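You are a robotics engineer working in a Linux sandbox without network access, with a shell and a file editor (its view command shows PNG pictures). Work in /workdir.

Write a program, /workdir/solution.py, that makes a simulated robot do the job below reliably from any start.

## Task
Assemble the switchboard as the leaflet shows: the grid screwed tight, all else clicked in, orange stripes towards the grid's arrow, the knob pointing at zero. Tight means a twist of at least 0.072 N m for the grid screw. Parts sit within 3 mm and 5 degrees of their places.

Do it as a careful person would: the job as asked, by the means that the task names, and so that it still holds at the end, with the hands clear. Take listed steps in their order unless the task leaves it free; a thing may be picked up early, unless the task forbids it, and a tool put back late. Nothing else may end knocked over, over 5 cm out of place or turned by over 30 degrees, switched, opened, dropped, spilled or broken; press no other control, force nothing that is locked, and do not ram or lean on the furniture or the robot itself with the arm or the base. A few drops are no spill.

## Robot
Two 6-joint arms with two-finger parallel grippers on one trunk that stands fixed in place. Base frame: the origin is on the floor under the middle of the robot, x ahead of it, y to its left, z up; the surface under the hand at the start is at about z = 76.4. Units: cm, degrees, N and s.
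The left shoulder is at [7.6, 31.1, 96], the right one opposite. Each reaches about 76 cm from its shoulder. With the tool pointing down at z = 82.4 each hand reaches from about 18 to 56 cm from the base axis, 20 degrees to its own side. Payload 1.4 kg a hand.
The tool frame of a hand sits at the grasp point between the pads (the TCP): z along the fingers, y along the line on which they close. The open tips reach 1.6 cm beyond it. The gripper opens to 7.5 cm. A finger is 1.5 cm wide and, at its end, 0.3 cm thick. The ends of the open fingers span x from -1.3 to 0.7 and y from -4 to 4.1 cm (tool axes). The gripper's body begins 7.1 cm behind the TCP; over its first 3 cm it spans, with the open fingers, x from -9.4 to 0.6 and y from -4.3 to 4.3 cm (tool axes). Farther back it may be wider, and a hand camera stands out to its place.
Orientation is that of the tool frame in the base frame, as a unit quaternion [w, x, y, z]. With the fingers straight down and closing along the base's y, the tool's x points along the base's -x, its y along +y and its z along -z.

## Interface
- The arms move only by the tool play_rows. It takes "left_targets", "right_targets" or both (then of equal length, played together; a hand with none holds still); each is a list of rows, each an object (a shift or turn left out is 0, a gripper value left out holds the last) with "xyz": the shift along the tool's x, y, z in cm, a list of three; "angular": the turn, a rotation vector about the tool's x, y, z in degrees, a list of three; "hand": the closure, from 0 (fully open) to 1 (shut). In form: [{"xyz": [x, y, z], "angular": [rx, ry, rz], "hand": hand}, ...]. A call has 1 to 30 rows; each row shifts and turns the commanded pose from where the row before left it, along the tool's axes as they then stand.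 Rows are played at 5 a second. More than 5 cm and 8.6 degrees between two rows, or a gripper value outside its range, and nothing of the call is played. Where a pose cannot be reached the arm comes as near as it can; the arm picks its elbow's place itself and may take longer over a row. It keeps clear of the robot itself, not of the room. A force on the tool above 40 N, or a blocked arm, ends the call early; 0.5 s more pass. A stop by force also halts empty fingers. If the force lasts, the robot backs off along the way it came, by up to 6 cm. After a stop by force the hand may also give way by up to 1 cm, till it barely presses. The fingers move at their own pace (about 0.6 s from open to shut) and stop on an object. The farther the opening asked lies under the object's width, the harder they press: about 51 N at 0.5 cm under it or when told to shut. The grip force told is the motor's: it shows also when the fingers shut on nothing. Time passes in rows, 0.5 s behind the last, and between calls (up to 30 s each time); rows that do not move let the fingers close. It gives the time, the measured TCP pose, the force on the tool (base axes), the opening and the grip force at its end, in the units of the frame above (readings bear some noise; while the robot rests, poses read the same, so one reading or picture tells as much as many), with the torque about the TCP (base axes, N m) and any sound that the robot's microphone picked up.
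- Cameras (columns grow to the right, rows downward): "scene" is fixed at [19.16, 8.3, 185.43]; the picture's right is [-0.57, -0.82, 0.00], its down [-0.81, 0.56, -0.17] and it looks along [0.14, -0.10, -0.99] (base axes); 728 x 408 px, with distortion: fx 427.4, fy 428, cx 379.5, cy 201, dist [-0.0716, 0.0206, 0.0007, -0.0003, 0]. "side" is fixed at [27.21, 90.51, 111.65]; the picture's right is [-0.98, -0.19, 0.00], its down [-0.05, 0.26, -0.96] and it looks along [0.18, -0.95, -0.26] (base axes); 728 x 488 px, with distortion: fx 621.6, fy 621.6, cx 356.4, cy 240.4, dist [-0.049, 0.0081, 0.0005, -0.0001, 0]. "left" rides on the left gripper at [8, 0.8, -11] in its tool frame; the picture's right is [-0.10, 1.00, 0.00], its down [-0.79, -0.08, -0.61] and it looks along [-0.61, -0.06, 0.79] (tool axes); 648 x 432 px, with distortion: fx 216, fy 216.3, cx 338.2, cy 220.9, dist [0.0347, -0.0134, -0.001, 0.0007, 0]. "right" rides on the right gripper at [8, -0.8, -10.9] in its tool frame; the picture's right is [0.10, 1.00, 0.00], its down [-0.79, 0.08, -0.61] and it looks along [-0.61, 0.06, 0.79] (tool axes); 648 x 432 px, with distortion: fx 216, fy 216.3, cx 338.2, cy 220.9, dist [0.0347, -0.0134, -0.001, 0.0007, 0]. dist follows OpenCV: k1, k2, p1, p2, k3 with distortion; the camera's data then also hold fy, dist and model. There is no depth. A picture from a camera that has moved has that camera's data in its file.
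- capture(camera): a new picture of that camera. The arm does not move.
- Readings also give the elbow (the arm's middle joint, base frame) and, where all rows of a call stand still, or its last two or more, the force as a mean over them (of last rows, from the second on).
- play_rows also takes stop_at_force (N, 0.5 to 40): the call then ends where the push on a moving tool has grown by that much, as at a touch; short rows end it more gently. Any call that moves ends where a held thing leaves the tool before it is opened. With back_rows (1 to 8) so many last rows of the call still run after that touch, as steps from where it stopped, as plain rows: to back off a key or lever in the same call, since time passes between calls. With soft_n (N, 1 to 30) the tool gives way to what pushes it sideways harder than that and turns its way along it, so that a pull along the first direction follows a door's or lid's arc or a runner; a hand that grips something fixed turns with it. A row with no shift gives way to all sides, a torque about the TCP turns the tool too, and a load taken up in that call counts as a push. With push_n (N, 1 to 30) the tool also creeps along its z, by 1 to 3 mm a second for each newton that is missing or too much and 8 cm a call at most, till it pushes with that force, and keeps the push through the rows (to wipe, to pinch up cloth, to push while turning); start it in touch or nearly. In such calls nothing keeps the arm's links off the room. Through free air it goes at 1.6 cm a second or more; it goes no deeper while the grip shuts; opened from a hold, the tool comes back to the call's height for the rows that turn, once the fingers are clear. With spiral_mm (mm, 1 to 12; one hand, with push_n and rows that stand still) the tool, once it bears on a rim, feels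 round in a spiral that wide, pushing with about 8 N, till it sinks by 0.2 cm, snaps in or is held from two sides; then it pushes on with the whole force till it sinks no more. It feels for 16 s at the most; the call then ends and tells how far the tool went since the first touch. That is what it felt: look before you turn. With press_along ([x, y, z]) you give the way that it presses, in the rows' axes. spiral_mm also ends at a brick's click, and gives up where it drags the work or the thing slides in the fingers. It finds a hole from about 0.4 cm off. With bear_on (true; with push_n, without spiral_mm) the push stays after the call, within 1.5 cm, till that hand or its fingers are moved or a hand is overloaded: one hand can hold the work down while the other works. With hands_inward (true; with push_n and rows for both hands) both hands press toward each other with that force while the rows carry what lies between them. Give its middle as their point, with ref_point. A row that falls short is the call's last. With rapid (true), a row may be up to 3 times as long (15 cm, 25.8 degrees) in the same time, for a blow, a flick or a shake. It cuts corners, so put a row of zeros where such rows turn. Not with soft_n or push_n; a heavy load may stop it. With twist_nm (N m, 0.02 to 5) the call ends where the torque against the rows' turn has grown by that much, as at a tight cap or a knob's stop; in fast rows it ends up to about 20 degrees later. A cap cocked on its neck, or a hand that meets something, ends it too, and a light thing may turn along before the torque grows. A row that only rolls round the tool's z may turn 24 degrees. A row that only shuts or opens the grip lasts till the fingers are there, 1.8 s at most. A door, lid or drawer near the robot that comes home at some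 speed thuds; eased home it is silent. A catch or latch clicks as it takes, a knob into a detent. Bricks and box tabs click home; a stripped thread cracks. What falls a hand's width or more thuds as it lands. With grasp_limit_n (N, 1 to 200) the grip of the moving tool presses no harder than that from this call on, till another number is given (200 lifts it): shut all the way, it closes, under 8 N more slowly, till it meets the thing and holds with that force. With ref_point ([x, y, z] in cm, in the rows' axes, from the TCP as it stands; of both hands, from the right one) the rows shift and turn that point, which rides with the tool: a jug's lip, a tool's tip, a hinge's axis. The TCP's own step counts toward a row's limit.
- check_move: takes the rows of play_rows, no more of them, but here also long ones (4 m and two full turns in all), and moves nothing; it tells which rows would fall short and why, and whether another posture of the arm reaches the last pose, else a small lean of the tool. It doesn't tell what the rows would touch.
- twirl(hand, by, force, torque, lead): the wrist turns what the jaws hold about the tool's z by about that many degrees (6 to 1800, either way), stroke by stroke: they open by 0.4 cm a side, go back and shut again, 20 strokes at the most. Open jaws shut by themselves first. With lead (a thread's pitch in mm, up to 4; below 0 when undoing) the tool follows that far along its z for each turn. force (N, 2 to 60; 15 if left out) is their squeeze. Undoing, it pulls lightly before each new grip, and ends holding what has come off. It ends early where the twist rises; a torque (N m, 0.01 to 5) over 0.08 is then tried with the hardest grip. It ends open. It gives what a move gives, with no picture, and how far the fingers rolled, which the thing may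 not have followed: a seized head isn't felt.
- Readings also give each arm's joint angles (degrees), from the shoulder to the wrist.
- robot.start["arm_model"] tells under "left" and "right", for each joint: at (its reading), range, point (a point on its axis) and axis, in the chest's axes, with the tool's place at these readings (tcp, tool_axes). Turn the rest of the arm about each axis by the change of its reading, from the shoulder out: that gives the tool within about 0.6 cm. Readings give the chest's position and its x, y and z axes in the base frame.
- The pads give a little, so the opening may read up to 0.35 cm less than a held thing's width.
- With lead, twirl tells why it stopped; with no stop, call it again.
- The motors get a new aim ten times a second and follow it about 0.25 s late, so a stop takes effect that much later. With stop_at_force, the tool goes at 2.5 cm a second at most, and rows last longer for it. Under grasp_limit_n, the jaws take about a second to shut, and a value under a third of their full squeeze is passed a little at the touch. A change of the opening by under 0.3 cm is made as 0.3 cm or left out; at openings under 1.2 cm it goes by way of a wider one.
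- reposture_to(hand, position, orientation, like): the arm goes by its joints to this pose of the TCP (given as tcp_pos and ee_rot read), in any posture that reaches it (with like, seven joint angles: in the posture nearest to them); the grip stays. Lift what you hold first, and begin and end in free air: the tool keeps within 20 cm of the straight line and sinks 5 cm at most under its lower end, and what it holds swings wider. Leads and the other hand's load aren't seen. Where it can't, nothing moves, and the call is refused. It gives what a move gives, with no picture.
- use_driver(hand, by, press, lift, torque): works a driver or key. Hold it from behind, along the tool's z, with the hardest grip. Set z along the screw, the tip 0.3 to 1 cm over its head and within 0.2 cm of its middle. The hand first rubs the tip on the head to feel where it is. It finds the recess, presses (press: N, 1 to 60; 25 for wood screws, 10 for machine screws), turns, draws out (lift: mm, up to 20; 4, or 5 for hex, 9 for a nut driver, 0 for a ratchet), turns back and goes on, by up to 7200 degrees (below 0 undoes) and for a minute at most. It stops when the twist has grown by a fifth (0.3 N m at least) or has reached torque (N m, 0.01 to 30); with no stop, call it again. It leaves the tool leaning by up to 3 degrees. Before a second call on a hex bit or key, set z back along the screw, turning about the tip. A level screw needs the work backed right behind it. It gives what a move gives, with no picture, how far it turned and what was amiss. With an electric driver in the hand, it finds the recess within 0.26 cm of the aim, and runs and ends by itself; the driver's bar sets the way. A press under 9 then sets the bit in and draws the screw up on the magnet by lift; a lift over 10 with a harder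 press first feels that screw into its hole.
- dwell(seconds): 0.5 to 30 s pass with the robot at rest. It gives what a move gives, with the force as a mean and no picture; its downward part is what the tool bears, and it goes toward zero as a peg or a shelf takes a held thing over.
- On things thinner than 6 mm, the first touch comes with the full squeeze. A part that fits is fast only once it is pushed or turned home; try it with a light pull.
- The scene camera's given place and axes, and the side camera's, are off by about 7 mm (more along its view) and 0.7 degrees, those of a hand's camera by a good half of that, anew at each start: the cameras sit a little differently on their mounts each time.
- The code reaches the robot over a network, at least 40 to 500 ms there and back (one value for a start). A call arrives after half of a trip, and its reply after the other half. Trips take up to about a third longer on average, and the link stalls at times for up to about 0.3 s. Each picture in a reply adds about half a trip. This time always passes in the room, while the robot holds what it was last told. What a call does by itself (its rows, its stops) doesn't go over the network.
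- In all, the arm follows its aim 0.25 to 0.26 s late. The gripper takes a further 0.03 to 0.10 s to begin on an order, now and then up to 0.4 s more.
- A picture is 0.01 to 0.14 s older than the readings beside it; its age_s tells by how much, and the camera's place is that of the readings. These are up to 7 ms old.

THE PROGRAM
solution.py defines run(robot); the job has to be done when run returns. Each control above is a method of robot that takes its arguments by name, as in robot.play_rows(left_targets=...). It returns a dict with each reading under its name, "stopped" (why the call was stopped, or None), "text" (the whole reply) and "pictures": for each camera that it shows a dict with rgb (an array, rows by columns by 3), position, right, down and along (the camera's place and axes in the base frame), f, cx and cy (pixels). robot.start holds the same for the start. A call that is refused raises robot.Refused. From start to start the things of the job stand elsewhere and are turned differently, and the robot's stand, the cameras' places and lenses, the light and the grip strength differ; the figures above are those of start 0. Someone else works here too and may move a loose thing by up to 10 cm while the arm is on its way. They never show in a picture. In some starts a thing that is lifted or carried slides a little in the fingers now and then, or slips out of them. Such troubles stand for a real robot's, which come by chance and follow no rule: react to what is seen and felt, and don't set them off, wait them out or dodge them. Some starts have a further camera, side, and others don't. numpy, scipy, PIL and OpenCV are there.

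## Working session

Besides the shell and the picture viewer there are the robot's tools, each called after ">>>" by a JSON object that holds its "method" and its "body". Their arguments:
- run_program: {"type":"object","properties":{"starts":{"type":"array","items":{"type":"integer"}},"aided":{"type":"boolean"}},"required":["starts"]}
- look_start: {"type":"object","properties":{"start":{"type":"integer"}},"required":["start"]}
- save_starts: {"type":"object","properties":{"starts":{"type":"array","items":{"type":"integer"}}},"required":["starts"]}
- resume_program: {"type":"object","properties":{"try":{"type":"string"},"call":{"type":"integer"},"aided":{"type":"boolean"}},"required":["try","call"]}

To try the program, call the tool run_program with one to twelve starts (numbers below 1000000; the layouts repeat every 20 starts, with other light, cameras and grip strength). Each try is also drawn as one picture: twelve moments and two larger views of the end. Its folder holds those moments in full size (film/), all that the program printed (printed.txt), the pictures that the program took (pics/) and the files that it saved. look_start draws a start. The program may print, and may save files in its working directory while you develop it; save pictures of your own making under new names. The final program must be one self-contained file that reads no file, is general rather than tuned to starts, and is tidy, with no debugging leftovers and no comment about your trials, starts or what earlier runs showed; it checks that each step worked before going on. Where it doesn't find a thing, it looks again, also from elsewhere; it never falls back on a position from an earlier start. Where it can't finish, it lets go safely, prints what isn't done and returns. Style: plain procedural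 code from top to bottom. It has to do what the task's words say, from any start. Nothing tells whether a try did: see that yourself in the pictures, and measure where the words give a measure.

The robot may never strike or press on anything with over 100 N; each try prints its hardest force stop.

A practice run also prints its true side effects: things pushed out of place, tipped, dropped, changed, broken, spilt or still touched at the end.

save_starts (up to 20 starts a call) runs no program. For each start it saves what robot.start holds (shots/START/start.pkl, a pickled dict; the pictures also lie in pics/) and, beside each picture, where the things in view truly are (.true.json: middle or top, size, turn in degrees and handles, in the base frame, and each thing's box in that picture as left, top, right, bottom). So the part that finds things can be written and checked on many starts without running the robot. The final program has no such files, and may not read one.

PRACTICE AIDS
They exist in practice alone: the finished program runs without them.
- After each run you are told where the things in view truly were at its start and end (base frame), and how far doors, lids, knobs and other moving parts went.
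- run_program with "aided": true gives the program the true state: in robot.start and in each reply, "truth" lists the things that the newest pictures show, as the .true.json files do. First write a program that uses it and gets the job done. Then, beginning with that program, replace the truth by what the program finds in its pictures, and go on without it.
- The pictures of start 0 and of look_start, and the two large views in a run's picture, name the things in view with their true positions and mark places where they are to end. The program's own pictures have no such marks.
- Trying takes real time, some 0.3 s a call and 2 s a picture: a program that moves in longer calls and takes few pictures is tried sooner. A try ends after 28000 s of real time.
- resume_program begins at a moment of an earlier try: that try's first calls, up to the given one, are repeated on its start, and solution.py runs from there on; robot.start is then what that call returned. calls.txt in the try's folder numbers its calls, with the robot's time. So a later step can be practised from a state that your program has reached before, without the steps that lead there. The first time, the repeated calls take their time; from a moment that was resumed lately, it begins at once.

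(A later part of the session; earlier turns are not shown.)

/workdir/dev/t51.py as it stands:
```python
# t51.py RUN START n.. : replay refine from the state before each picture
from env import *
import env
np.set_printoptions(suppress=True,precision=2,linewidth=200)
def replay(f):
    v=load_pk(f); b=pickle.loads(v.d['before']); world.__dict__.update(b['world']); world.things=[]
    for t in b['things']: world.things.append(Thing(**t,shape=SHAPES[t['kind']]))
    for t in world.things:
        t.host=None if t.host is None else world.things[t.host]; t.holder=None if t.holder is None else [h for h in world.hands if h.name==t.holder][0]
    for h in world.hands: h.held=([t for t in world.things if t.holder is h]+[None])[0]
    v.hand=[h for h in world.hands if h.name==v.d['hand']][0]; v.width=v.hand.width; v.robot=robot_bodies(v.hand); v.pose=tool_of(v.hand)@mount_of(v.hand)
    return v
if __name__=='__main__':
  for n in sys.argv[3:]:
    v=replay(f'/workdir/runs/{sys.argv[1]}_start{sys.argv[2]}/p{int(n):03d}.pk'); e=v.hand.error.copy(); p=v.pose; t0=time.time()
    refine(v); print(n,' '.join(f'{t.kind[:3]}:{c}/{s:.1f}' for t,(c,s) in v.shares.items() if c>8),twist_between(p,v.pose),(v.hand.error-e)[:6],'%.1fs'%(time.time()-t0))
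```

```bash
cd /workdir && cat src/k_work.py src/l_run.py
```

```text
# ---------------------------------------------------------------- taking parts and putting them home

# How high over its seat a part is when it begins to enter, and how high when it is in but not yet pressed home.
ENTRIES = dict(grid=(0.5, 0.2), screw=(0.72, 0.42), knob=(0.8, 0.45), plate=(1.9, 0.42),
               **{kind: (1.4, 1.08) for kind in sum(LOOKALIKES, ())})

# How high over its underside a part is where it is pressed to click it in.
TOPS = dict(rocker=3.0, indicator=3.1, fuse=3.13, socket=2.7, regulator=2.7, knob=1.57, plate=2.8)

# Where a part is tried, one after the other, along the hand's x and y from its seat.
TAPS = 0.13 * np.array([(0, 0, 0), (1, 0, 0), (-1, 0, 0), (0, 1, 0), (0, -1, 0), (0, 0, 0)])

MOST_FAILURES = 6


def seat_of(part):
    return part.base.pose @ part.seat


def locate(part):
    """Make sure where a loose part is and how it lies, searching for it if need be."""
    if not part.lost and inspect(part):
        return True
    return seek([part], middle_of(part)) and inspect(part)


def box_share(view):
    """How many edge points of the box and its contents the picture should show, and the share of them that it does."""
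    return overall(view.shares[part] for part in family(things_of("box")[0]) if part in view.shares)


def box_shows(view):
    count, share = box_share(view)
    return count >= 30 and share > 0.42


def find_box():
    box = things_of("box")[0]
    for _ in range(2):
        if seek([box], middle_of(box)) and box_shows(look_at(middle_of(box), 24)):
            return True
    lose(box)
    return False


def take(part, plan):
    """Come to the part with an eye on it, grip it and lift it. Tells whether it is held as planned."""
    hand, planned = plan.hand, part.pose

    def aim(share):
        tools = [part.pose @ plan.grip, shifted(planned @ plan.grip, twist_between(planned, part.pose, plan.centre)[:3])]
        return shifted(tools[int(joint_room(joints_for(hand, tools[0])) < 0.5)], share * plan.away)

    def come(share):
        if not settle(hand, aim(share), 0.2, 2) or not sight(hand, part):
            return False
        moved = twist_between(planned, part.pose, plan.centre)
        return norm(moved[:3]) < 0.9 and norm(moved[3:]) < 14 and (share < 1 or not plan.home or faces_right(part, world.view))

    if not travel(hand, aim(1), plan.opening):
        return False
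    if not (come(1) and come(0.35) and slide(hand, aim(0), step=0.5) and settle(hand, aim(0), 0.06, 2)):
        slide(hand, shifted(planned @ plan.grip, plan.away))
        return False
    set_opening(hand, 0, grasp_limit_n=200)
    tool = tool_of(hand)
    if abs(hand.width - plan.width + 0.07) > 0.35 and not (part.kind == "screw" and not plan.home and 0.15 < hand.width < 1.8):
        set_opening(hand, plan.opening)
        slide(hand, shifted(tool, plan.away), step=1.5)
        return False
    slip = twist_between(inv(plan.grip), inv(tool) @ part.pose, plan.centre) * (1, 0, 1, 0, 1, 0)
    set_holder(part, hand)
    part.grip, hand.held_width = nudged(plan.hold, slip, carry(plan.hold, plan.centre)), hand.width
    put(part, tool @ part.grip, (0.07, 0.03, 0.07, 0.8, 1.5, 1.0))
    slide(hand, shifted(tool, plan.away), step=0.8)
    return not let_fall(hand) and (part.kind == "screw" or sight(hand, part))


def let_go(hand, opening):
    """Open the fingers and rise; the part stays where it is."""
    if hand.held is not None:
        set_holder(hand.held, None)
    set_opening(hand, opening)
    slide(hand, shifted(tool_of(hand), 1.2 * UP), shifted(tool_of(hand), 3.5 * UP), step=1.2)


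def set_down(part, plan, origin):
    """Put a held part where the plan says, or else back where it came from, and let it come to rest."""
    hand = plan.hand
    tool, rest = (origin @ plan.grip, origin) if plan.release is None else (plan.release, plan.rest)
    floor = carry(rest, part.shape.corners)[:, 2].min()
    if travel(hand, shifted(tool, 3.5 * UP)):
        look(hand)
        lowest = carry(tool @ part.grip, part.shape.corners)[:, 2].min()
        tool = shifted(tool, max(floor - lowest + 0.04, -0.3 * (part.kind != "screw")) * UP)
        slide(hand, shifted(tool, 0.8 * UP), step=1.0)
        settle(hand, shifted(tool, 0.8 * UP), 0.15, 1)
        slide(hand, tool, step=0.4)
    elif hand.held is not None:
        press(hand, 3, 6)
    if hand.held is not None:
        let_go(hand, min(hand.held_width + 1.2, FULL_OPENING))
        put(part, rest, np.array([0.4, 0.4, 0.05, 1, 1, 5]))


def press(hand, force, seconds=1.2, **options):
    """Push straight down on the work, which may shift under it."""
    loosen(things_of("box")[0], 0.2 * LEVEL)
    loosen(things_of("grid")[0], 0.05 * LEVEL * (things_of("grid")[0].host is not None))
    play(hand, [{}] * round(5 * seconds), push_n=force, press_along=(-tool_of(hand)[2, :3]).tolist(), **options)


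def over_seat(part, plan, height):
    """The tool pose that holds a part so high over its seat."""
    return shifted(seat_of(part) @ plan.spin, height * UP) @ inv(part.grip)


def height_over_seat(part, plan):
    """How high a held part still is; the arm bends a little under a push, which its readings do not show."""
    return (middle_of(part) - carry(seat_of(part), part.shape.middle))[2] + 0.03 * max(plan.hand.force[2], 0)


def feel_tip(screw, plan):
    """Touch the grid beside the hole with a screw's tip, which tells how far it stands out of the fingers."""
    hand = plan.hand
    slide(hand, shifted(tool_of(hand), screw.base.pose[:3, 0]))
    press(hand, 4)
    screw.pose = shifted(screw.pose, np.clip(ENTRIES["screw"][0] - height_over_seat(screw, plan), -0.6, 0.6) * UP)
    screw.grip = inv(tool_of(hand)) @ screw.pose
    slide(hand, shifted(tool_of(hand), 0.8 * UP))


def line_up(part, plan):
    """Bring a held part right over its seat. Tells whether both showed and the grip still allows it to go in."""
    hand, entry, box = plan.hand, ENTRIES[part.kind][0], root_host(part.base)
    aim = functools.partial(over_seat, part, plan)

    def in_sight(least=30):
        shown = not let_fall(hand) and sight(hand, part)
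        if box_share(world.view)[0] >= least and not box_shows(world.view):
            lose(box)
        return shown and not box.lost

    # A large part hides its seat, so it first stands a little aside.
    aside = unit(aim(0)[:3, 0] * (1, 1, 0)) * (part.shape.radius > 6)
    outlooks = poses(aim(entry + 3)[:3, 3] - np.outer((5, 2.5, 0), aside), aim(0)[:3, :3])
    handy = (joint_room(joints_for(hand, outlooks)) > 2) & (clearance(hand, outlooks, hand.width, obstacles(), part, 3) > 0.8)
    if not travel(hand, outlooks[np.argmax(handy | [0, 0, 1])]) or not in_sight():
        return False
    if not slide(hand, aim(entry + 2.2), aim(entry + 0.7)):
        return False
    if part.kind == "screw":
        feel_tip(part, plan)
    for index in range(4):
        if not settle(hand, aim(entry + 0.4), 0.05, 3) or not in_sight(200 if aside.any() else 30):
            return False
        miss = twist_between(part.pose, shifted(seat_of(part) @ plan.spin, (entry + 0.4) * UP))
        if norm(miss[:2]) < 0.05 + 0.015 * index and norm(miss[3:]) < (5 if part.kind == "screw" else 0.8):
            break
    lowest = aim(ENTRIES[part.kind][1] - 0.1 if part.kind == "screw" else 0.1)
    return (joint_room(joints_for(hand, lowest)) > 0 and norm(miss[:2]) < 0.25
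            and clearance(hand, lowest[None], hand.width, obstacles(part))[0] > -0.15)


def lower_in(part, plan):
    """Lower a part lightly into its seat. Where it stands on the rim, lift it and try a little to each side,
    since sliding it would drag the box along. Tells whether it has entered."""
    hand, (entry, inside) = plan.hand, ENTRIES[part.kind]
    for tap in TAPS:
        above = over_seat(part, plan, entry + 0.3 if part.kind != "plate" else 1.1)
        above = shifted(above, turn((0, 0, yaw_of(above))) @ tap)
        if not settle(hand, above, 0.05, 3) or let_fall(hand):
            return False
        slide(hand, shifted(above, -0.45 * UP), step=0.25)
        press(hand, 4, 1.6)
        height = height_over_seat(part, plan)
        if height < inside:
            return True
        inside = max(inside, min(height, entry + 0.3) - 0.3)
        slide(hand, shifted(tool_of(hand), 0.5 * UP))
    if part.kind == "screw":
        press(hand, 4, 1.6)
        press(hand, 8, spiral_mm=4)
    return part.kind == "screw" and height_over_seat(part, plan) < inside


def pressing_pose(hand, place):
    """A tool pose that has the fingertips on the place, as near upright as the arm can be there."""
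    axes = tool_of(hand)[:3, :3]
    for share in (1, 0.75, 0.5, 0.25, 0):
        upright = turn(share * turn_vector(turn_onto(-axes[:, 2], UP))) @ axes
        tool = pose(place - upright @ (0.08 + np.clip(-8 * upright[2, 0], -0.52, 0.52), 0, 1.62), upright)
        tools = np.array([shifted(tool, 0.5 * UP), shifted(tool, 3.5 * UP)])
        if (joint_room(joints_for(hand, tools)) > 5).all() and (clearance(hand, tools, 1.4, obstacles()) > 0.1).all():
            break
    return tool


def click_in(part, hand):
    """Press with the fingertips on a part that stands in its seat, ever harder; tells whether it has clicked."""
    clicks, along = world.clicks, {"knob": (0.4, 0, 0), "plate": (0, 3.5, 0), "regulator": (0.8, 0, 0)}.get(part.kind, (1.1, 0, 0))
    set_opening(hand, 1.4 * (part.kind == "regulator"), grasp_limit_n=200)
    for side in (0, 1, -1):
        if side and not box_shows(look(hand, [part])):
            return False
        top = carry(seat_of(part), side * np.array(along) + TOPS[part.kind] * UP)
        above = shifted(pressing_pose(hand, top), (max(ENTRIES[part.kind][1], 0.8) + 0.2) * UP)
        slide(hand, shifted(above, UP), above, step=1.5)
        settle(hand, above, 0.1, 2)
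        for force in (8, 19, 30):
            if world.clicks == clicks:
                press(hand, force, 1.6)
        for _ in range(8):
            if world.clicks == clicks and hand.force[2] < 36:
                play(hand, [dict(xyz=(-0.1 * above[2, :3]).tolist())] + [{}] * 2)
        press(hand, 4)
        slide(hand, shifted(tool_of(hand), 1.2 * UP), shifted(tool_of(hand), 3 * UP), step=1.2)
        if world.clicks > clicks:
            return True
    return False


def off_seat(part):
    """Look from two sides how a part lies that was let go in its seat: its distance from there, and its turn."""
    put(part, seat_of(part), (0.3, 0.3, 0.3, 3, 3, 1.5))
    views = []
    for _ in range(2):
        views.append(look_at(middle_of(part), 15 + part.shape.radius, views))
    miss = twist_between(seat_of(part), part.pose, part.shape.middle)
    return (norm(miss[:3]), norm(miss[3:])) if all(part not in view.missed for view in views) else (np.inf, np.inf)


def make_fast(part, plan, clicks):
    """Let go of a part that has entered its seat, and press it home if it is of a kind that clicks. One that has
    wedged is squeezed straight and pressed again; pulling it out would lift the box. Tells whether it is home."""
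    hand, grip, opening = plan.hand, inv(part.grip), loose_opening(plan.width)
    let_go(hand, opening)
    part.host, part.seat = part.base, part.seat @ plan.spin
    put(part, seat_of(part), SEATED)
    if part.kind == "screw":
        return True
    for _ in range(3):
        if part.kind in TOPS and (world.clicks > clicks or click_in(part, hand)):
            break
        distance, angle = off_seat(part)
        if part.kind == "grid" and distance < 0.25 and angle < 1.6:
            break
        if part.kind == "grid" or distance > 1.2 or angle > 15 or not box_shows(look(hand)):
            return False
        tool = shifted(seat_of(part), max(middle_of(part)[2] - carry(seat_of(part), part.shape.middle)[2], 0) * UP) @ grip
        if not (travel(hand, shifted(tool, 3 * UP), opening + 0.5) and slide(hand, tool, step=0.7) and settle(hand, tool)):
            return False
        set_opening(hand, 0, grasp_limit_n=200)
        press(hand, 10, 1.6)
        let_go(hand, opening)
    else:
        world.undone.append("the %s stands in its seat but was not heard to click" % part.kind)
    put(part, seat_of(part), SEATED)
    return True


def put_home(part, plan):
    """Seat a held part and let go of it; tells whether it sits there."""
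    hand, box, clicks = plan.hand, root_host(part.base), world.clicks
    for _ in range(3):
        if box.lost and not find_box():
            return False
        if line_up(part, plan):
            if lower_in(part, plan):
                return make_fast(part, plan, clicks)
            slide(hand, shifted(tool_of(hand), 2 * UP), step=0.8)
        elif not box.lost:
            return False
        if let_fall(hand) or hand.held is None:
            return False
        loosen(part, (0.1, 0.02, 0.1, 1, 4, 1))
    return False


def fit_part(part):
    """Get a part into its seat, by way of other places where it lies awkwardly or is out of reach."""
    failures = 0
    for _ in range(10):
        if part.base.lost and not find_box() or not locate(part):
            failures += 3
        else:
            plan, origin = plan_move(part, seat_of(part), 0.5 * failures), part.pose
            taken = plan is not None and take(part, plan)
            if taken and plan.home and put_home(part, plan):
                return True
            part.host = None
            failures += not taken or plan.home
            if part.holder is not None:
                set_down(part, plan, origin)
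        if failures > MOST_FAILURES:
            break
    return False


# ---------------------------------------------------------------- turning the screws

# Kinds of stroke: degrees a row, degrees in all, newtons of bearing down, and the twist (N m) that ends it.
RUNNING, FIRM, PROOF = (8, 360, 5, 0.12), (2.5, 45, 9, 0.17), (2.5, 25, 9, 0.12)


def screw_grip(place, yaw, pitch):
    """The tool pose that has the fingertips round a screw's head, just over the grid."""
    return pointing(place + 0.05 * UP, yaw, pitch) @ flat(-0.1 - pitch / 45, 0, -1.62) @ flat(0, 0, -pitch / 130)


def best_stroke(place):
    """The hand, its pitch and the yaws from and to which it can turn the screw farthest in one go."""
    yaws, offers = np.arange(200.0, -200, -5), []
    for hand, pitch in itertools.product(world.hands, (0, 7, 14, 21)):
        tools = screw_grip(place, yaws + yaw_towards(hand, place), pitch)
        joints = joints_for(hand, tools)
        free = (joint_room(joints) > 3) & (np.abs(joints[:, 5]) < 108) & (np.abs(yaws) < 150)
        free &= clearance(hand, tools, 2.2, obstacles(*things_of("screw"))) > -0.05
        first, last = np.flatnonzero(np.diff(free)).reshape(-1, 2).T
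        offers += [(5 * (b - a) - 1.5 * abs(pitch - 7) - 10 * hand.parked - norm(place - hand.shoulder[:3, 3]), hand, pitch,
                    *(yaws[[a + 1, b]] + yaw_towards(hand, place))) for a, b in zip(first, last) if b - a > 8]
    return max(offers, key=lambda offer: offer[0], default=None)


def yaw_towards(hand, place):
    return np.degrees(np.arctan2(*(place - hand.shoulder[:3, 3])[1::-1]))


def turn_stroke(screw, hand, pitch, first, last, stroke, home):
    """Grip the head, bear down on it so that the box stays put, and turn it; then let go and turn back.
    Tells whether the twist rose as far as the stroke asks, or None if the head was not there."""
    step, reach, force, twist = stroke
    yaws = np.arange(first, max(last, first - reach) - 0.01, -step)
    for depth in (0, 0.15):
        settle(hand, screw_grip(mouth_of(screw) - depth * UP, first, pitch), 0.07, 3)
        set_opening(hand, 0, grasp_limit_n=200)
        if 0.5 < hand.width < 1.1:
            break
        set_opening(hand, 2.2)
    stiff, turned = None, 0
    if hand.width < 1.1:
        press(hand, force, 0.6)
        start, mouth = tool_of(hand), mouth_of(screw)
        tools = screw_grip(np.linspace(mouth, home if stroke is RUNNING else mouth, len(yaws)), yaws, pitch)
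        tools[:, 2, 3] = start[2, 3]
        slide(hand, *tools[1:], swing=8.4, push_n=force, press_along=(-start[2, :3]).tolist(), twist_nm=twist)
        stiff, turned = "torque grew" in world.stop, (yaw_of(start) - yaw_of(tool_of(hand)) + 20) % 360 - 20
        screw.turned += turned
        set_opening(hand, 2.2)
    yaws = np.linspace(first - turned, first, 2 + int(abs(turned) / 8))
    slide(hand, shifted(tool_of(hand), UP), *screw_grip(mouth_of(screw) + UP, yaws, pitch)[1:], swing=8.4)
    return stiff


def mouth_of(screw):
    return carry(seat_of(screw), (0, 0, ENTRIES["screw"][0]))


def run_in(screw):
    """Turn the screw with the fingertips till it seats, pull it up firmly, and prove that it then resists."""
    home, offer, stroke = mouth_of(screw), best_stroke(mouth_of(screw)), RUNNING
    if offer is None:
        return False
    _, hand, pitch, first, last = offer
    if not travel(hand, screw_grip(home + 3 * UP, first, pitch), 2.2):
        return False
    for _ in range(9 + int(7 * 360 / (first - last))):
        loosen(root_host(screw), 0.2 * LEVEL)
        stiff = turn_stroke(screw, hand, pitch, first, last, stroke, home) if box_shows(look(hand)) else None
        if stiff is None or stiff and stroke is PROOF:
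            return bool(stiff)
        stroke = PROOF if stroke is FIRM else FIRM if stiff and screw.turned > 4.5 * 360 else RUNNING
    return False


def tighten(screw):
    screw.turned = 0
    return any((attempt == 0 or find_box()) and run_in(screw) for attempt in range(3))


# ---------------------------------------------------------------- the job

def lay_out_seats():
    """Note for each part what it goes into and where, as the leaflet shows; returns the steps in their order."""
    box, grid, plate, knob, regulator = (things_of(kind)[0] for kind in ("box", "grid", "plate", "knob", "regulator"))
    rockers = sorted(things_of("rocker"), key=lambda part: norm(middle_of(part) - middle_of(box)))
    screws = things_of("screw")
    seats = [(grid, box, (0, 0, 3.1)), (screws[0], grid, (0, 7.8, -0.2)), (screws[1], grid, (0, -7.8, -0.2))]
    seats += [(part, grid, (3.9, y, -0.88)) for part, y in zip(rockers, (5.2, 2.6, 0, -2.6))]
    seats += [(things_of(kind)[0], grid, (x, y, -0.88)) for kind, x, y in (
        ("fuse", -3.9, 0), ("indicator", 3.9, -5.2), ("socket", -3.9, 3.9), ("regulator", -3.9, -3.9))]
    seats += [(knob, regulator, (0, 0, 2.8)), (plate, grid, (0, 0, -0.07))]
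    for part, base, place in seats:
        part.base, part.seat = base, flat(*place)
    return [seat[0] for seat in seats]


def assemble():
    """Does the leaflet's steps in their order. Returns what is left undone, or None."""
    if not get_ready():
        return "anything: the board with the box was not found"
    board, screws = world.things[0], things_of("screw")
    seek([thing for thing in world.things if thing.lost and thing.kind != "screw"])
    seek(screws, carry(board.pose, (15.5, -7, 0)))
    parts = lay_out_seats()
    for part in parts:
        if not fit_part(part):
            return "the %s and all steps after it" % part.kind
        if part is screws[1] and not all(tighten(screw) for screw in screws):
            return "the tightening of the screws and all steps after it"
    plate = parts[-1]
    return None if plate in look_at(middle_of(plate), 24).seen else "the plate does not show in its place"


def run(robot):
    meet_robot(robot)
    undone = assemble()
    for hand in world.hands:
        if not hand.parked:
            park(hand)
    print("Not done: " + undone if undone else "The switchboard is assembled.")
```

```bash
cd /workdir && cat dev/live.py dev/t66.py; cat src/b_models.py
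```

```text
# development harness: runs src/*.py with logging, saved pictures and saved states
import os,sys,time,pickle,functools,traceback,glob,copyreg
os.environ.setdefault('OPENBLAS_NUM_THREADS','1')
import env
from env import *
np.set_printoptions(suppress=True,linewidth=200,precision=2)
env.Thing.__module__='env'
L=Record(depth=0,calls=0,pics=0,truth=[],t=0,cpu=time.process_time(),last='')
def out(*a): print(f"{L.t:5.0f} c{L.calls:<4d}"+'  '*L.depth,*a)
class Spy:
    def __init__(s,r): s.r=r; s.start=r.start; s.Refused=r.Refused
    def __getattr__(s,k):
        f=getattr(s.r,k)
        def g(**kw):
            try: o=f(**kw)
            except s.Refused as e: out('REFUSED',str(e)[:200]); raise
            L.calls+=1; L.t=o.get('time',L.t)
            if 'truth' in o: L.truth=o['truth']
            if k=='capture': L.pics+=1; L.pic=o['pictures'][kw['camera']]
            extra=[l for l in o['text'].split('\n') if l and l!='heard: snap' and 'torque grew' not in l and not l.startswith(('time:','left_','right_','chest','left joints','right joints','stops so far'))]
            if extra and k!='capture': out('said:',' | '.join(extra).replace('; the commanded pose is now the measured one','')[:230])
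            return o
        return g
def nm(t): return t.kind if hasattr(t,'kind') else str(t)
def where(t): return f"{t.kind}{middle_of(t).round(1).tolist()} yaw {yaw_of(t.pose):.0f} tilt {angle_between(t.pose[:3,2],UP):.0f}"+(' LOST' if t.lost else '')
def truth_of(t):
    B=[b for b in truth_bodies(L.truth) if b.kind=='box']; T=[x for x in L.truth if NAMES.get(x['name'])==t.kind]
    if not B or not T or world.things[1].lost: return ''
    M=world.things[1].pose@inv(B[0].pose); c=min(T,key=lambda x:norm(carry(M,x['centre'])-middle_of(t)))
    return f" TRUE d{carry(M,c['centre'])-middle_of(t)} yaw {wrap(c['yaw']+90+yaw_of(M)):.0f} tilt {c['tilt']}"
def audit():
    B=[x for x in L.truth if x['name']=='surface box'] or [x for x in L.truth if x['name']=='module grid']
    if not B: return out('AUDIT no box')
    G=flat(*B[0]['centre'][:2],0,B[0]['yaw']+90); r=[]; want=dict(grid=81.1,screw=80.5,rocker=81.2,indicator=81.05,fuse=81.1,socket=80.9,regulator=81.4,knob=83.15,plate=81.8)
    for t in world.things:
        T=[x for x in L.truth if NAMES.get(x['name'])==t.kind]
        if t.kind not in want: continue
        if not T: r.append(t.kind[:3]+'?'); continue
        s=(t.base.seat@t.seat if t.kind=='knob' else t.seat)[:2,3]*(t.kind!='grid'); c=min(T,key=lambda x:norm(carry(inv(G),x['centre'])[:2]-s))
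        d=carry(inv(G),c['centre'])-np.r_[s,want[t.kind]]; y=0 if t.kind=='screw' else wrap(c['yaw']-B[0]['yaw'],180 if t.kind in('fuse','indicator') else 360)
        if t.kind=='screw' and norm(d)>10: r.append('scr?')
        elif norm(d)>.17 or abs(y)>2 or c['tilt']>1: r.append(f"{t.kind} {d} yaw {y} tilt {c['tilt']}")
    out('AUDIT',*r)
def save(name):
    d={k:v for k,v in world.__dict__.items() if k not in('robot','reply','view')}
    pickle.dump(dict(world=d,calls=L.calls,pics=L.pics),open(name+'.state','wb')); out('== state',name)
def wrapf(name,before=None,after=None,nest=True):
    f=getattr(env,name)
    def g(*a,**k):
        if before: before(*a,**k)
        L.depth+=nest
        try: r=f(*a,**k)
        finally: L.depth-=nest
        if after: after(r,*a,**k)
        return r
    setattr(env,name,g)
def dump_view(v):
    ok,jpg=cv2.imencode('.png',np.asarray(L.pic['rgb'])[...,::-1])
    pickle.dump(dict(png=jpg,pic={k:x for k,x in L.pic.items() if k!='rgb'},pose=v.pose,hand=v.hand.name,tool=tool_of(v.hand),width=v.hand.width,joints=[h.joints for h in world.hands],
        things=[(t.kind,t.pose,t.lost) for t in world.things],before=L.before,shares=[(t.kind,t.holder is not None,*x) for t,x in v.shares.items()],truth=L.truth),open(f'p{L.pics:03d}.pk','wb'))
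def b_look(v,ignore=()):
    L.before=pickle.dumps(dict(world={k:x for k,x in world.__dict__.items() if k not in('robot','reply','view','things')},things=[{k:x for k,x in t.__dict__.items() if k in('kind','pose','slot','grip','lost')}|dict(host=t.host and world.things.index(t.host),holder=t.holder and t.holder.name) for t in world.things],ignore=[world.things.index(t) for t in ignore]))
def a_look(r,v,ignore=()):
    dump_view(v)
    out(f'. p{L.pics}',v.hand.name[0],' '.join(f'{t.kind[:3]}:{n}/{s:.1f}' for t,(n,s) in v.shares.items() if t.holder or (n>=30 and s<.45)),*(['MISSED',*map(nm,v.missed)] if v.missed else []),'ALL OFF'*int(v.all_off))
def a_afresh(r,v,g):
    d=twist_between(L.was,g[0].pose,g[0].shape.middle)
    if norm(d[:3])>.15 or norm(d[3:])>1.5: out('afresh',g[0].kind,d,'%d/%.2f'%overall(r.values()))
def a_plan(p,part,*a):
    if p is None: return out('plan NONE')
    out('plan',p.hand.name,'HOME' if p.home else 'stage',f'cost {p.cost:.1f} tilt {angle_between((part.pose@p.grip)[:3,2],-UP):.0f} hold {angle_between(p.hold[:3,2],-UP):.0f} w{p.width:.1f} open {p.opening:.1f} pad',carry(p.hold,p.centre)[[0,2]],'away',p.away,*([] if p.home else ['rest',p.rest[:3,3],round(angle_between(p.rest[:3,2],UP))]))
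def hook():
    wrapf('refine',before=b_look,after=a_look,nest=False); wrapf('fit_afresh',before=lambda v,g:setattr(L,'was',g[0].pose),after=a_afresh,nest=False)
    wrapf('calibrate_camera',after=lambda r,h:out('calibrate',h.name,r),nest=False)
    wrapf('get_ready',after=lambda r:(out('ready',r,where(world.things[0]),where(world.things[1]),*[f'{h.error[:6]} {h.error[6:12]}' for h in world.hands]),save('ready')))
    wrapf('seek',before=lambda t,near=None:out('seek',*map(nm,t)),after=lambda r,t,near=None:(out('seek ->',r),[out('  ',where(x),truth_of(x)) for x in t]))
    wrapf('inspect',after=lambda r,t:out('inspect',r,where(t),truth_of(t)))
    wrapf('plan_move',after=a_plan)
    wrapf('take',after=lambda r,t,p:out('take',r,'w',p.hand.width,'g',p.hand.squeeze,*(['slip',twist_between(p.hold,t.grip,p.centre),truth_of(t)] if t.holder else [])))
    wrapf('set_down',after=lambda r,t,*a:out('set_down',where(t)))
    wrapf('line_up',after=lambda r,t,p:out('line_up',r,'off',twist_between(seat_of(t)@p.spin,t.pose),truth_of(t)))
    wrapf('press',after=lambda r,h,f,*a,**k:(h.held or (not 0.5<h.width<1.1 and ('heard' in world.reply['text'] or f==30 or L.__dict__.get('v')))) and out('press',f,*k,'heard' in world.reply['text'],'F',h.force.round(),'h %.2f'%env.height_over_seat(h.held,Record(hand=h)) if h.held else 'z %.2f'%tool_of(h)[2,3]),nest=False)
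    wrapf('put_home',after=lambda r,t,p:out('put_home',r,'off',twist_between(seat_of(t),t.pose),truth_of(t)))
    wrapf('refit_screw',after=lambda r,s,*a:out('refit %.2f cov %.0f'%(r.share,r.covered),twist_between(s.pose,r.pose,(0,0,1.4))),nest=False)
    wrapf('fit_part',before=lambda t:(save('%02d%s'%(L.calls,t.kind)),out('FIT',t.kind)),after=lambda r,t:out('FIT',t.kind,'->',r,'cpu %.0f'%time.process_time()))
    wrapf('tighten',before=lambda t:(save('%02dtighten'%L.calls),out('TIGHTEN')),after=lambda r,t:out('TIGHTEN ->',r,where(world.things[1]),truth_of(t)))
    wrapf('turn_stroke',after=lambda r,s,h,*a:(r is not False or a[3] is not env.RUNNING) and out('turned',a[3],r,'total %.0f'%s.turned,*[(x['centre'][2],x['yaw']) for x in L.truth if x['name'] in('surface box','grid screw')]),nest=False)
    wrapf('off_seat',after=lambda r,t:out('off_seat %.2f %.1f'%r,truth_of(t)))
    wrapf('click_in',after=lambda r,t,h:out('click_in',r,truth_of(t)))
    old=env.exact_support; L.es=[]
    def es(*a): r=old(*a); L.es.append(r[0]); return r
    env.exact_support=es
    wrapf('faces_right',before=lambda *a:L.es.clear(),after=lambda r,t,v:t.kind in VARIANTS and (not r or L.es[0]-max(L.es[1:])<150) and out('faces',r,'%.0f vs %.0f'%(L.es[0],max(L.es[1:]))),nest=False)
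    wrapf('assemble',after=lambda r:(out('RESULT',r),hasattr(world.things[2],'seat') and audit()),nest=False)
    wrapf('best_stroke',after=lambda r,p:out('stroke',*([r[1].name,*np.round(r[2:])] if r else ['NONE'])))
    wrapf('feel_tip',after=lambda r,t,p:out('felt',truth_of(t)))
    wrapf('set_opening',after=lambda r,h,o,**k:L.__dict__.get('v') and o==0 and out('shut',h.width,h.squeeze),nest=False)
    wrapf('travel',after=lambda r,h,*a:r or out('travel FAILED',h.name),nest=False)
env.MOST_FAILURES=4
def start(robot,state=None):
    sys.stdout=open('log.txt','w',buffering=1); hook(); spy=Spy(robot); L.truth=robot.start.get('truth',[])
    if state:
        d=pickle.load(open(state,'rb')); world.__dict__.update(d['world']); world.robot=spy; L.calls,L.pics=d['calls'],d['pics']
        for t in world.things: t.shape=SHAPES[t.kind]
        if not hasattr(world.hands[0],'sightings'):
            for h in world.hands: h.sightings=[]
            for f in sorted(glob.glob(os.path.dirname(state)+'/p*.pk'))[:L.pics]:
                p=pickle.load(open(f,'rb')); k=int(p['hand']=='right'); h=pickle.loads(p['before'])['world']['hands'][k]; world.hands[k].sightings.append((h.read,h.read@h.mounts[-1]))
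            for h in world.hands:
                m,h.bias=reckoned_mount(h); h.error[17:20]*=0; h.last_read=None
                h.mount=m@inv(mean_pose(h.mounts))@h.mount if 0 else h.mount
        note(robot.start if 'left_tcp_pos' in robot.start else spy.dwell(seconds=.5))
    return spy
def guarded(f,*a):
    try: f(*a)
    except Exception: traceback.print_exc(file=sys.stdout); sys.__stdout__.write('CRASH\n')
    out('END cpu %.0f pics %d'%(time.process_time(),L.pics))
def keep_going():
    f,t=env.fit_part,env.tighten
    def safe(g,p):
        try: g(p)
        except Exception:
            traceback.print_exc(file=sys.stdout); sys.__stdout__.write('CRASH\n')
            for h in world.hands:
                if h.held: env.let_go(h,3)
        return True
    env.fit_part=lambda p: safe(f,p) and (p.kind!='grid' or p.host is not None); env.tighten=lambda s: s.host is None or safe(t,s)
def full(robot,tight=True):
    spy=start(robot)
    if not tight: env.tighten=lambda s:True
    keep_going(); guarded(env.run,spy)
def rest(robot,state):
    """resume from a '<call><kind>.state' and do all that is left"""
    spy=start(robot,state); keep_going()
    def go():
        S=things_of('screw'); order=[things_of('grid')[0],*S,*sorted(things_of('rocker'),key=lambda p:-p.seat[1,3]),*[things_of(k)[0] for k in('fuse','indicator','socket','regulator','knob','plate')]]
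        for p in order:
            if p.host is None: env.fit_part(p)
            if p is S[1] and 'rocker' not in state and ('screw' in state or 'grid' in state or 'tighten' in state): [env.tighten(s) for s in S]
        for h in world.hands: env.park(h)
        env.look_at(middle_of(world.things[1]),24); audit()
    guarded(go)
# t66.py RUN START KIND n n : replay a search for one lost thing
from t51 import *
d=f'/workdir/runs/{sys.argv[1]}_start{sys.argv[2]}'
views=[]
for n in sys.argv[4:]:
    v=replay(f'{d}/p{int(n):03d}.pk'); v.pose=v.d['pose']; balance(v); views.append(v)
T=[t for t in things_of(sys.argv[3]) if t.lost]; E=[evidence(v,scenery(),stride=2) for v in views]; W=[whole(t) for t in T]; ims=[]
S=seeds_of(W,E,8); print([t['centre'] for v in views for t in v.d['truth'] if NAMES.get(t['name'])==sys.argv[3]])
for s in S: print(s[:2].round(1),[(middle_of(o).round(1).tolist(),round(o.total),round(o.covered),round(o.share,2)) for o in offers_at(s,W,E,scenery())])
for v in views:
    im=(255*(np.clip(v.rgb[...,::-1],0,255)/255)**.75).astype('u1')
    for s in S: cv2.circle(im,tuple(project(v,s).astype(int).tolist()),18,(255,0,0),1)
    ims.append(cv2.resize(im,None,fx=.75,fy=.75,interpolation=cv2.INTER_AREA))
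tile(ims,2)


# ---------------------------------------------------------------- the kit
# Each part's frame has its origin in the middle of its underside, x towards the arrow and z up.

TABLE_Z, BOARD_Z = 76.4, 77.3
D = dict(bx=7.75, by=9.35, bz=3.6, bw=0.35, bf=0.3, bl=0.6, blz=3.1, py=7.8, pr=0.65, pz=3.1, pz0=1.6, ph=0.26,
         gx=7.3, gy=8.9, gt=0.52, hx=0.65, hy=5.0, hz=1.28, r0=1.86, r1=5.94, sy=6.4, dv=0.1, pitch=2.6, gh=0.335, gpy=7.8, a0=6.38, a1=7.15, ay=0.75,
         mbx=2.05, mby=0.1, mbz=1.43, mz=2.7, mx=2.3, my=1.24, mwy=2.55,
         plx=8.11, ply=9.72, pt=1.7, pr0=1.49, pr1=6.26, pwy=6.6, phx=0.7, phy=5.95, pth=0.43, pz2=2.62,
         rx=2.0, ry=1.1, rz1=3.27, rz0=2.7, ox0=1.2, ox1=1.8, oy=0.75, ot=0.05,
         ix=1.2, iy=0.76, iz=3.07, fx=1.52, fy=0.76, fz=3.12, s0=1.05, s0r=0.37, s1x=-0.88, s1y=0.98, s1r=0.26,
         shr=0.3, shz=3.6, sx0=1.68, sx1=2.15, sy0=0.7, sy1=2.22, kr=1.35, kz=1.4, k0=0.2, k1=1.16, kw=0.11,
         cr=0.4, cz=1.2, cs=0.17, ct=1.6, st0=12.3, st1=14.75, sty0=-11.0, sty1=-3.0, stz=0.55, bdx=17, bdy=38)


def box_shape():
    w, X, Y, Z = D['bw'], D['bx'], D['by'], D['bz']
    pieces = [slab(7.5, 9.1, 0, D['bf'], "white")]
    for s in (-1, 1):
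        pieces += [rounded_bar(-X, X, Y, s, Y - w, w, 0, Z, "white"),
                   block(s * (X - w), s * X, w - Y, Y - w, 0, Z, "white"),
                   block(s * (X - w - D['bl']), s * (X - w), w - Y, Y - w, 0, D['blz'], "white"),
                   disc(0, s * D['py'], D['pr'], D['pz0'], D['pz'], "brass"), disc(0, s * D['py'], D['ph'], D['pz'], D['pz'] + 0.01, "hole")]
    return solid(*pieces)


def grid_shape():
    t, r0, r1, sy, py, h, X, Y = D['gt'], D['r0'], D['r1'], D['sy'], D['gpy'], D['gh'], D['gx'], D['gy']
    pieces = [slab(r0, sy, 0, t, "black"), slab(D['hx'], D['hy'], t, D['hz'], "black"),
              prism([(D['a0'], D['ay']), (D['a0'], -D['ay']), (D['a1'], 0)], t, t + 0.02, "white")]
    for s in (-1, 1):
        pieces += [rounded_bar(-X, X, Y, s, py + h, 0.4, 0, t, "black"),
                   block(s * r1, s * X, -sy, sy, 0, t, "black"),
                   block(-X, X, s * sy, s * (py - h), 0, t, "black"),
                   block(h, X, s * (py - h), s * (py + h), 0, t, "black"),
                   block(-X, -h, s * (py - h), s * (py + h), 0, t, "black")]
    for row, y in ((1, -1.5), (1, -0.5), (1, 0.5), (1, 1.5), (-1, -0.5), (-1, 0.5)):
        pieces.append(block(row * r0, row * r1, y * D['pitch'] - D['dv'], y * D['pitch'] + D['dv'], 0, t, "black"))
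    return solid(*pieces)


def plate_shape():
    t, r0, r1, wy, X, Y = D['pt'], D['pr0'], D['pr1'], D['pwy'], D['plx'], D['ply']
    u = t - D['pth']
    pieces = [slab(r0, wy, u, t, "gold"), slab(D['phx'], D['phy'], t, D['pz2'], "gold")]
    for s in (-1, 1):
        pieces += [rounded_bar(-X, X, Y, s, 9.0, 0.7, 0, t, "gold"),
                   block(s * 7.8, s * X, -9, 9, 0, t, "gold"),
                   block(s * r1, s * 7.8, -wy, wy, u, t, "gold"), block(-7.8, 7.8, s * wy, s * 9, u, t, "gold")]
    return solid(*pieces)


def module_shape(half_y, paint, *details):
    return solid(slab(D['mbx'], half_y - D['mby'], 0, D['mbz'], "slate"), slab(D['mx'], half_y, D['mbz'], D['mz'], paint), *details)


def make_shapes():
    z = D['mz']
    top = lambda x: D['rz0'] + (D['rz1'] - D['rz0']) * (x + D['rx']) / (2 * D['rx'])
    return dict(
        table=solid(block(-60, 150, -150, 150, -5, 0, "cloth")),
        board=solid(slab(D['bdx'], D['bdy'], -0.9, 0, "wood"), block(D['st0'], D['st1'], D['sty0'], D['sty1'], 0, D['stz'], "wood"),
                    *[block(2, 14, y - 0.4, y + 0.4, 0, 0.8, "wood") for y in (16.5, 32.5)]),
        box=box_shape(), grid=grid_shape(), plate=plate_shape(),
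        rocker=module_shape(D['my'], "white", piece([(x, y, h) for y in (-D['ry'], D['ry']) for x in (-D['rx'], D['rx']) for h in (z - 0.2, top(x))], "white"),
                            piece([(x, y, top(x) + d) for y in (-D['oy'], D['oy']) for x in (D['ox0'], D['ox1']) for d in (0, D['ot'])], "orange")),
        indicator=module_shape(D['my'], "white", slab(D['ix'], D['iy'], z, D['iz'], "red")),
        fuse=module_shape(D['my'], "black", slab(D['fx'], D['fy'], z, D['fz'], "slate")),
        socket=module_shape(D['mwy'], "white", disc(D['s0'], 0, D['s0r'], z, z + 0.01, "hole"), *[disc(D['s1x'], s * D['s1y'], D['s1r'], z, z + 0.01, "hole") for s in (-1, 1)]),
        regulator=module_shape(D['mwy'], "grey", disc(0, 0, D['shr'], z, D['shz'], "grey"), *[block(D['sx0'], D['sx1'], s * D['sy0'], s * D['sy1'], z, z + 0.03, "orange") for s in (-1, 1)]),
        knob=solid(piece([(x, y, h) for radius, h in ((1.35, 0), (1.35, 1.36), (1.19, 1.57)) for x, y in circle(0, 0, radius, 24)], "black"),
                   block(0.2, 1.16, -0.11, 0.11, 1.57, 1.58, "white")),
        driver=solid(*[piece([(x, y, 1.55 + z) for y, radius in ends for x, z in circle(0, 0, radius, 10)], paint)
                       for paint, *ends in (("yellow", (10.1, 1.2), (8.4, 1.6)), ("black", (8.4, 1.6), (4.8, 1.6), (2.3, 1.2)),
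                                            ("yellow", (2.3, 1.2), (0.1, 1.1)), ("steel", (0.1, 0.26), (-8.8, 0.26)),
                                            ("black", (-8.8, 0.26), (-10.0, 0.26)))]),
        screw=solid(disc(0, 0, D['cr'], D['cz'], D['ct'], "steel"), disc(0, 0, D['cs'], 0, D['cz'], "steel")),
    )


SHAPES = make_shapes()
STRIP_HOLES = np.array([(13.5, -4.8, 0), (13.5, -9.2, 0)])

# From the board: the leaflet that leans behind it, the floor before the table, and the clutter to either side.
SURROUNDINGS = solid(piece([(x, y, z) for x, z in ((19.45, -0.9), (32, 26), (45, -0.9)) for y in (-21.2, 21.2)], "paper"),
                     piece([(x, y, z) for x, z in ((21.5, -0.9), (34, 26), (45, -0.9)) for y in (-25, 25)], "other"),
                     block(-200, -27.8, -200, 200, -2, -0.89, "other"), block(32, 200, -200, 200, -2, -0.89, "other"),
                     *[block(-28, 45, s * y, s * 200, -0.9, z, "other") for s in (-1, 1) for y, z in ((47, 5), (60, 17))])


# ---------------------------------------------------------------- the hand, in the tool's frame

FINGER_OUTLINE = np.array([(-3.6, 0, -2.78), (-2.88, 0, -1.6), (-1.74, 0, 0.17), (-1.05, 0, 0.94), (-0.44, 0, 1.61),
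                           (0.58, 0.01, 1.62), (0.79, 0.19, 1.36), (0.81, 0.66, -1.4), (0.85, 1.87, -4.35)])


def finger_shape(side):
    tip = [(0.79, 0, 1.36), (0.6, 0, 1.62), (0.75, 0.18, 1.45), (-0.44, 0, 1.62), (-0.44, 0.18, 1.5), (-1.74, 0, 0.17)]
    waist = [(0.82, 0, -1.4), (0.82, 0.66, -1.4), (-2.75, 0, -1.4), (-2.75, 0.66, -1.4)]
    heel = [(x, y, z) for x in (0.9, -5.8) for y in (0, 2.75) for z in (-6.3, -7.9)]
    return solid(*[piece(np.multiply(points, (1, side, 1)), "black") for points in (tip + waist, waist + heel)])


FINGERS = [finger_shape(1), finger_shape(-1)]
PALM = solid(block(-9.6, 1.0, -5.0, 5.0, -9.5, -6.0, "black"), disc(-4.4, 0, 3.1, -20, -9.5, "black"))
LINK = solid(disc(0, 0, 6.0, -5, 30, "other", 8))
```

```bash
cd /workdir && python dev/t66.py 036 15 indicator 174 175; cat src/a_base.py | sed -n 1,178p | grep -n "PAINTS" -A22 | head -50
```

```text
[[33.8, 7.3, 78.7], [33.8, 7.3, 78.7]]
[24.  -1.2] []
[20.8  2.4] []
[18.8 -6.4] [([19.1, -6.9, 79.2], 4142, 2920, np.float64(0.37))]
[17.6  2.8] []
[24.4 -4.4] []
[22.  -6.8] []
[ 18.4 -12.8] []
[24.4  2. ] []
82:PAINTS = dict(cloth=(167, 152, 155, 0.016, 0.2, 0.6), wood=(132, 108, 78, 0.04, 0.3, 0.6),
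83-              white=(190, 190, 188, 0.018, 0.55, 0.3), grey=(146, 149, 152, 0.018, 0.17, 0.25),
84-              black=(60, 61, 63, 0.025, 0.25, 0.45), slate=(84, 85, 88, 0.025, 0.2, 0.4),
85-              orange=(195, 105, 65, 0.18, 0.3, 0.4),
86-              red=(155, 55, 52, 0.35, 0.4, 0.5), gold=(178, 155, 104, 0.025, 0.2, 0.25),
87-              brass=(120, 88, 25, 0.2, 0.4, 0.5), yellow=(175, 140, 50, 0.15, 0.3, 0.4),
88-              steel=(105, 104, 103, 0.03, 0.45, 0.5), hole=(50, 50, 50, 0.035, 0.4, 0.8),
89-              paper=(150, 150, 143, 0.03, 0.3, 0.6), leaf=(150, 142, 118, 0.05, 0.2, 0.4),
90-              other=(100, 100, 100, 9, 9, 9))
91:PAINT = {name: index for index, name in enumerate(PAINTS)}
92:COLOURS, LEEWAYS = np.log(np.array(list(PAINTS.values()))[:, :3] + 6), np.array(list(PAINTS.values()))[:, 3:]
93-
94-
95-def piece(points, paint):
96-    """The convex hull of the points: its corners, face planes, edges and the faces beside each edge."""
97-    points = np.asarray(points, float)
98-    hull = ConvexHull(points)
99-    planes, face = np.unique(hull.equations.round(5) + 0.0, axis=0, return_inverse=True)
100-    edges, beside = [], []
101-    for a, neighbours in enumerate(hull.neighbors):
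102-        for k, b in enumerate(neighbours):
103-            if a < b and face[a] != face[b]:
104-                start, end = points[np.delete(hull.simplices[a], k)]
105-                stops = np.linspace(start, end, 2 + int(norm(end - start) / 3))
106-                edges += list(zip(stops[:-1], stops[1:]))
107-                beside += [planes[[face[a], face[b]], :3]] * (len(stops) - 1)
108-    return Record(corners=points[hull.vertices], planes=planes, edges=np.array(edges), beside=np.array(beside),
109-                  paint=PAINT[paint])
110-
111-
112-def prism(outline, z0, z1, paint):
113-    return piece([(x, y, z) for x, y in outline for z in (z0, z1)], paint)
114-
```

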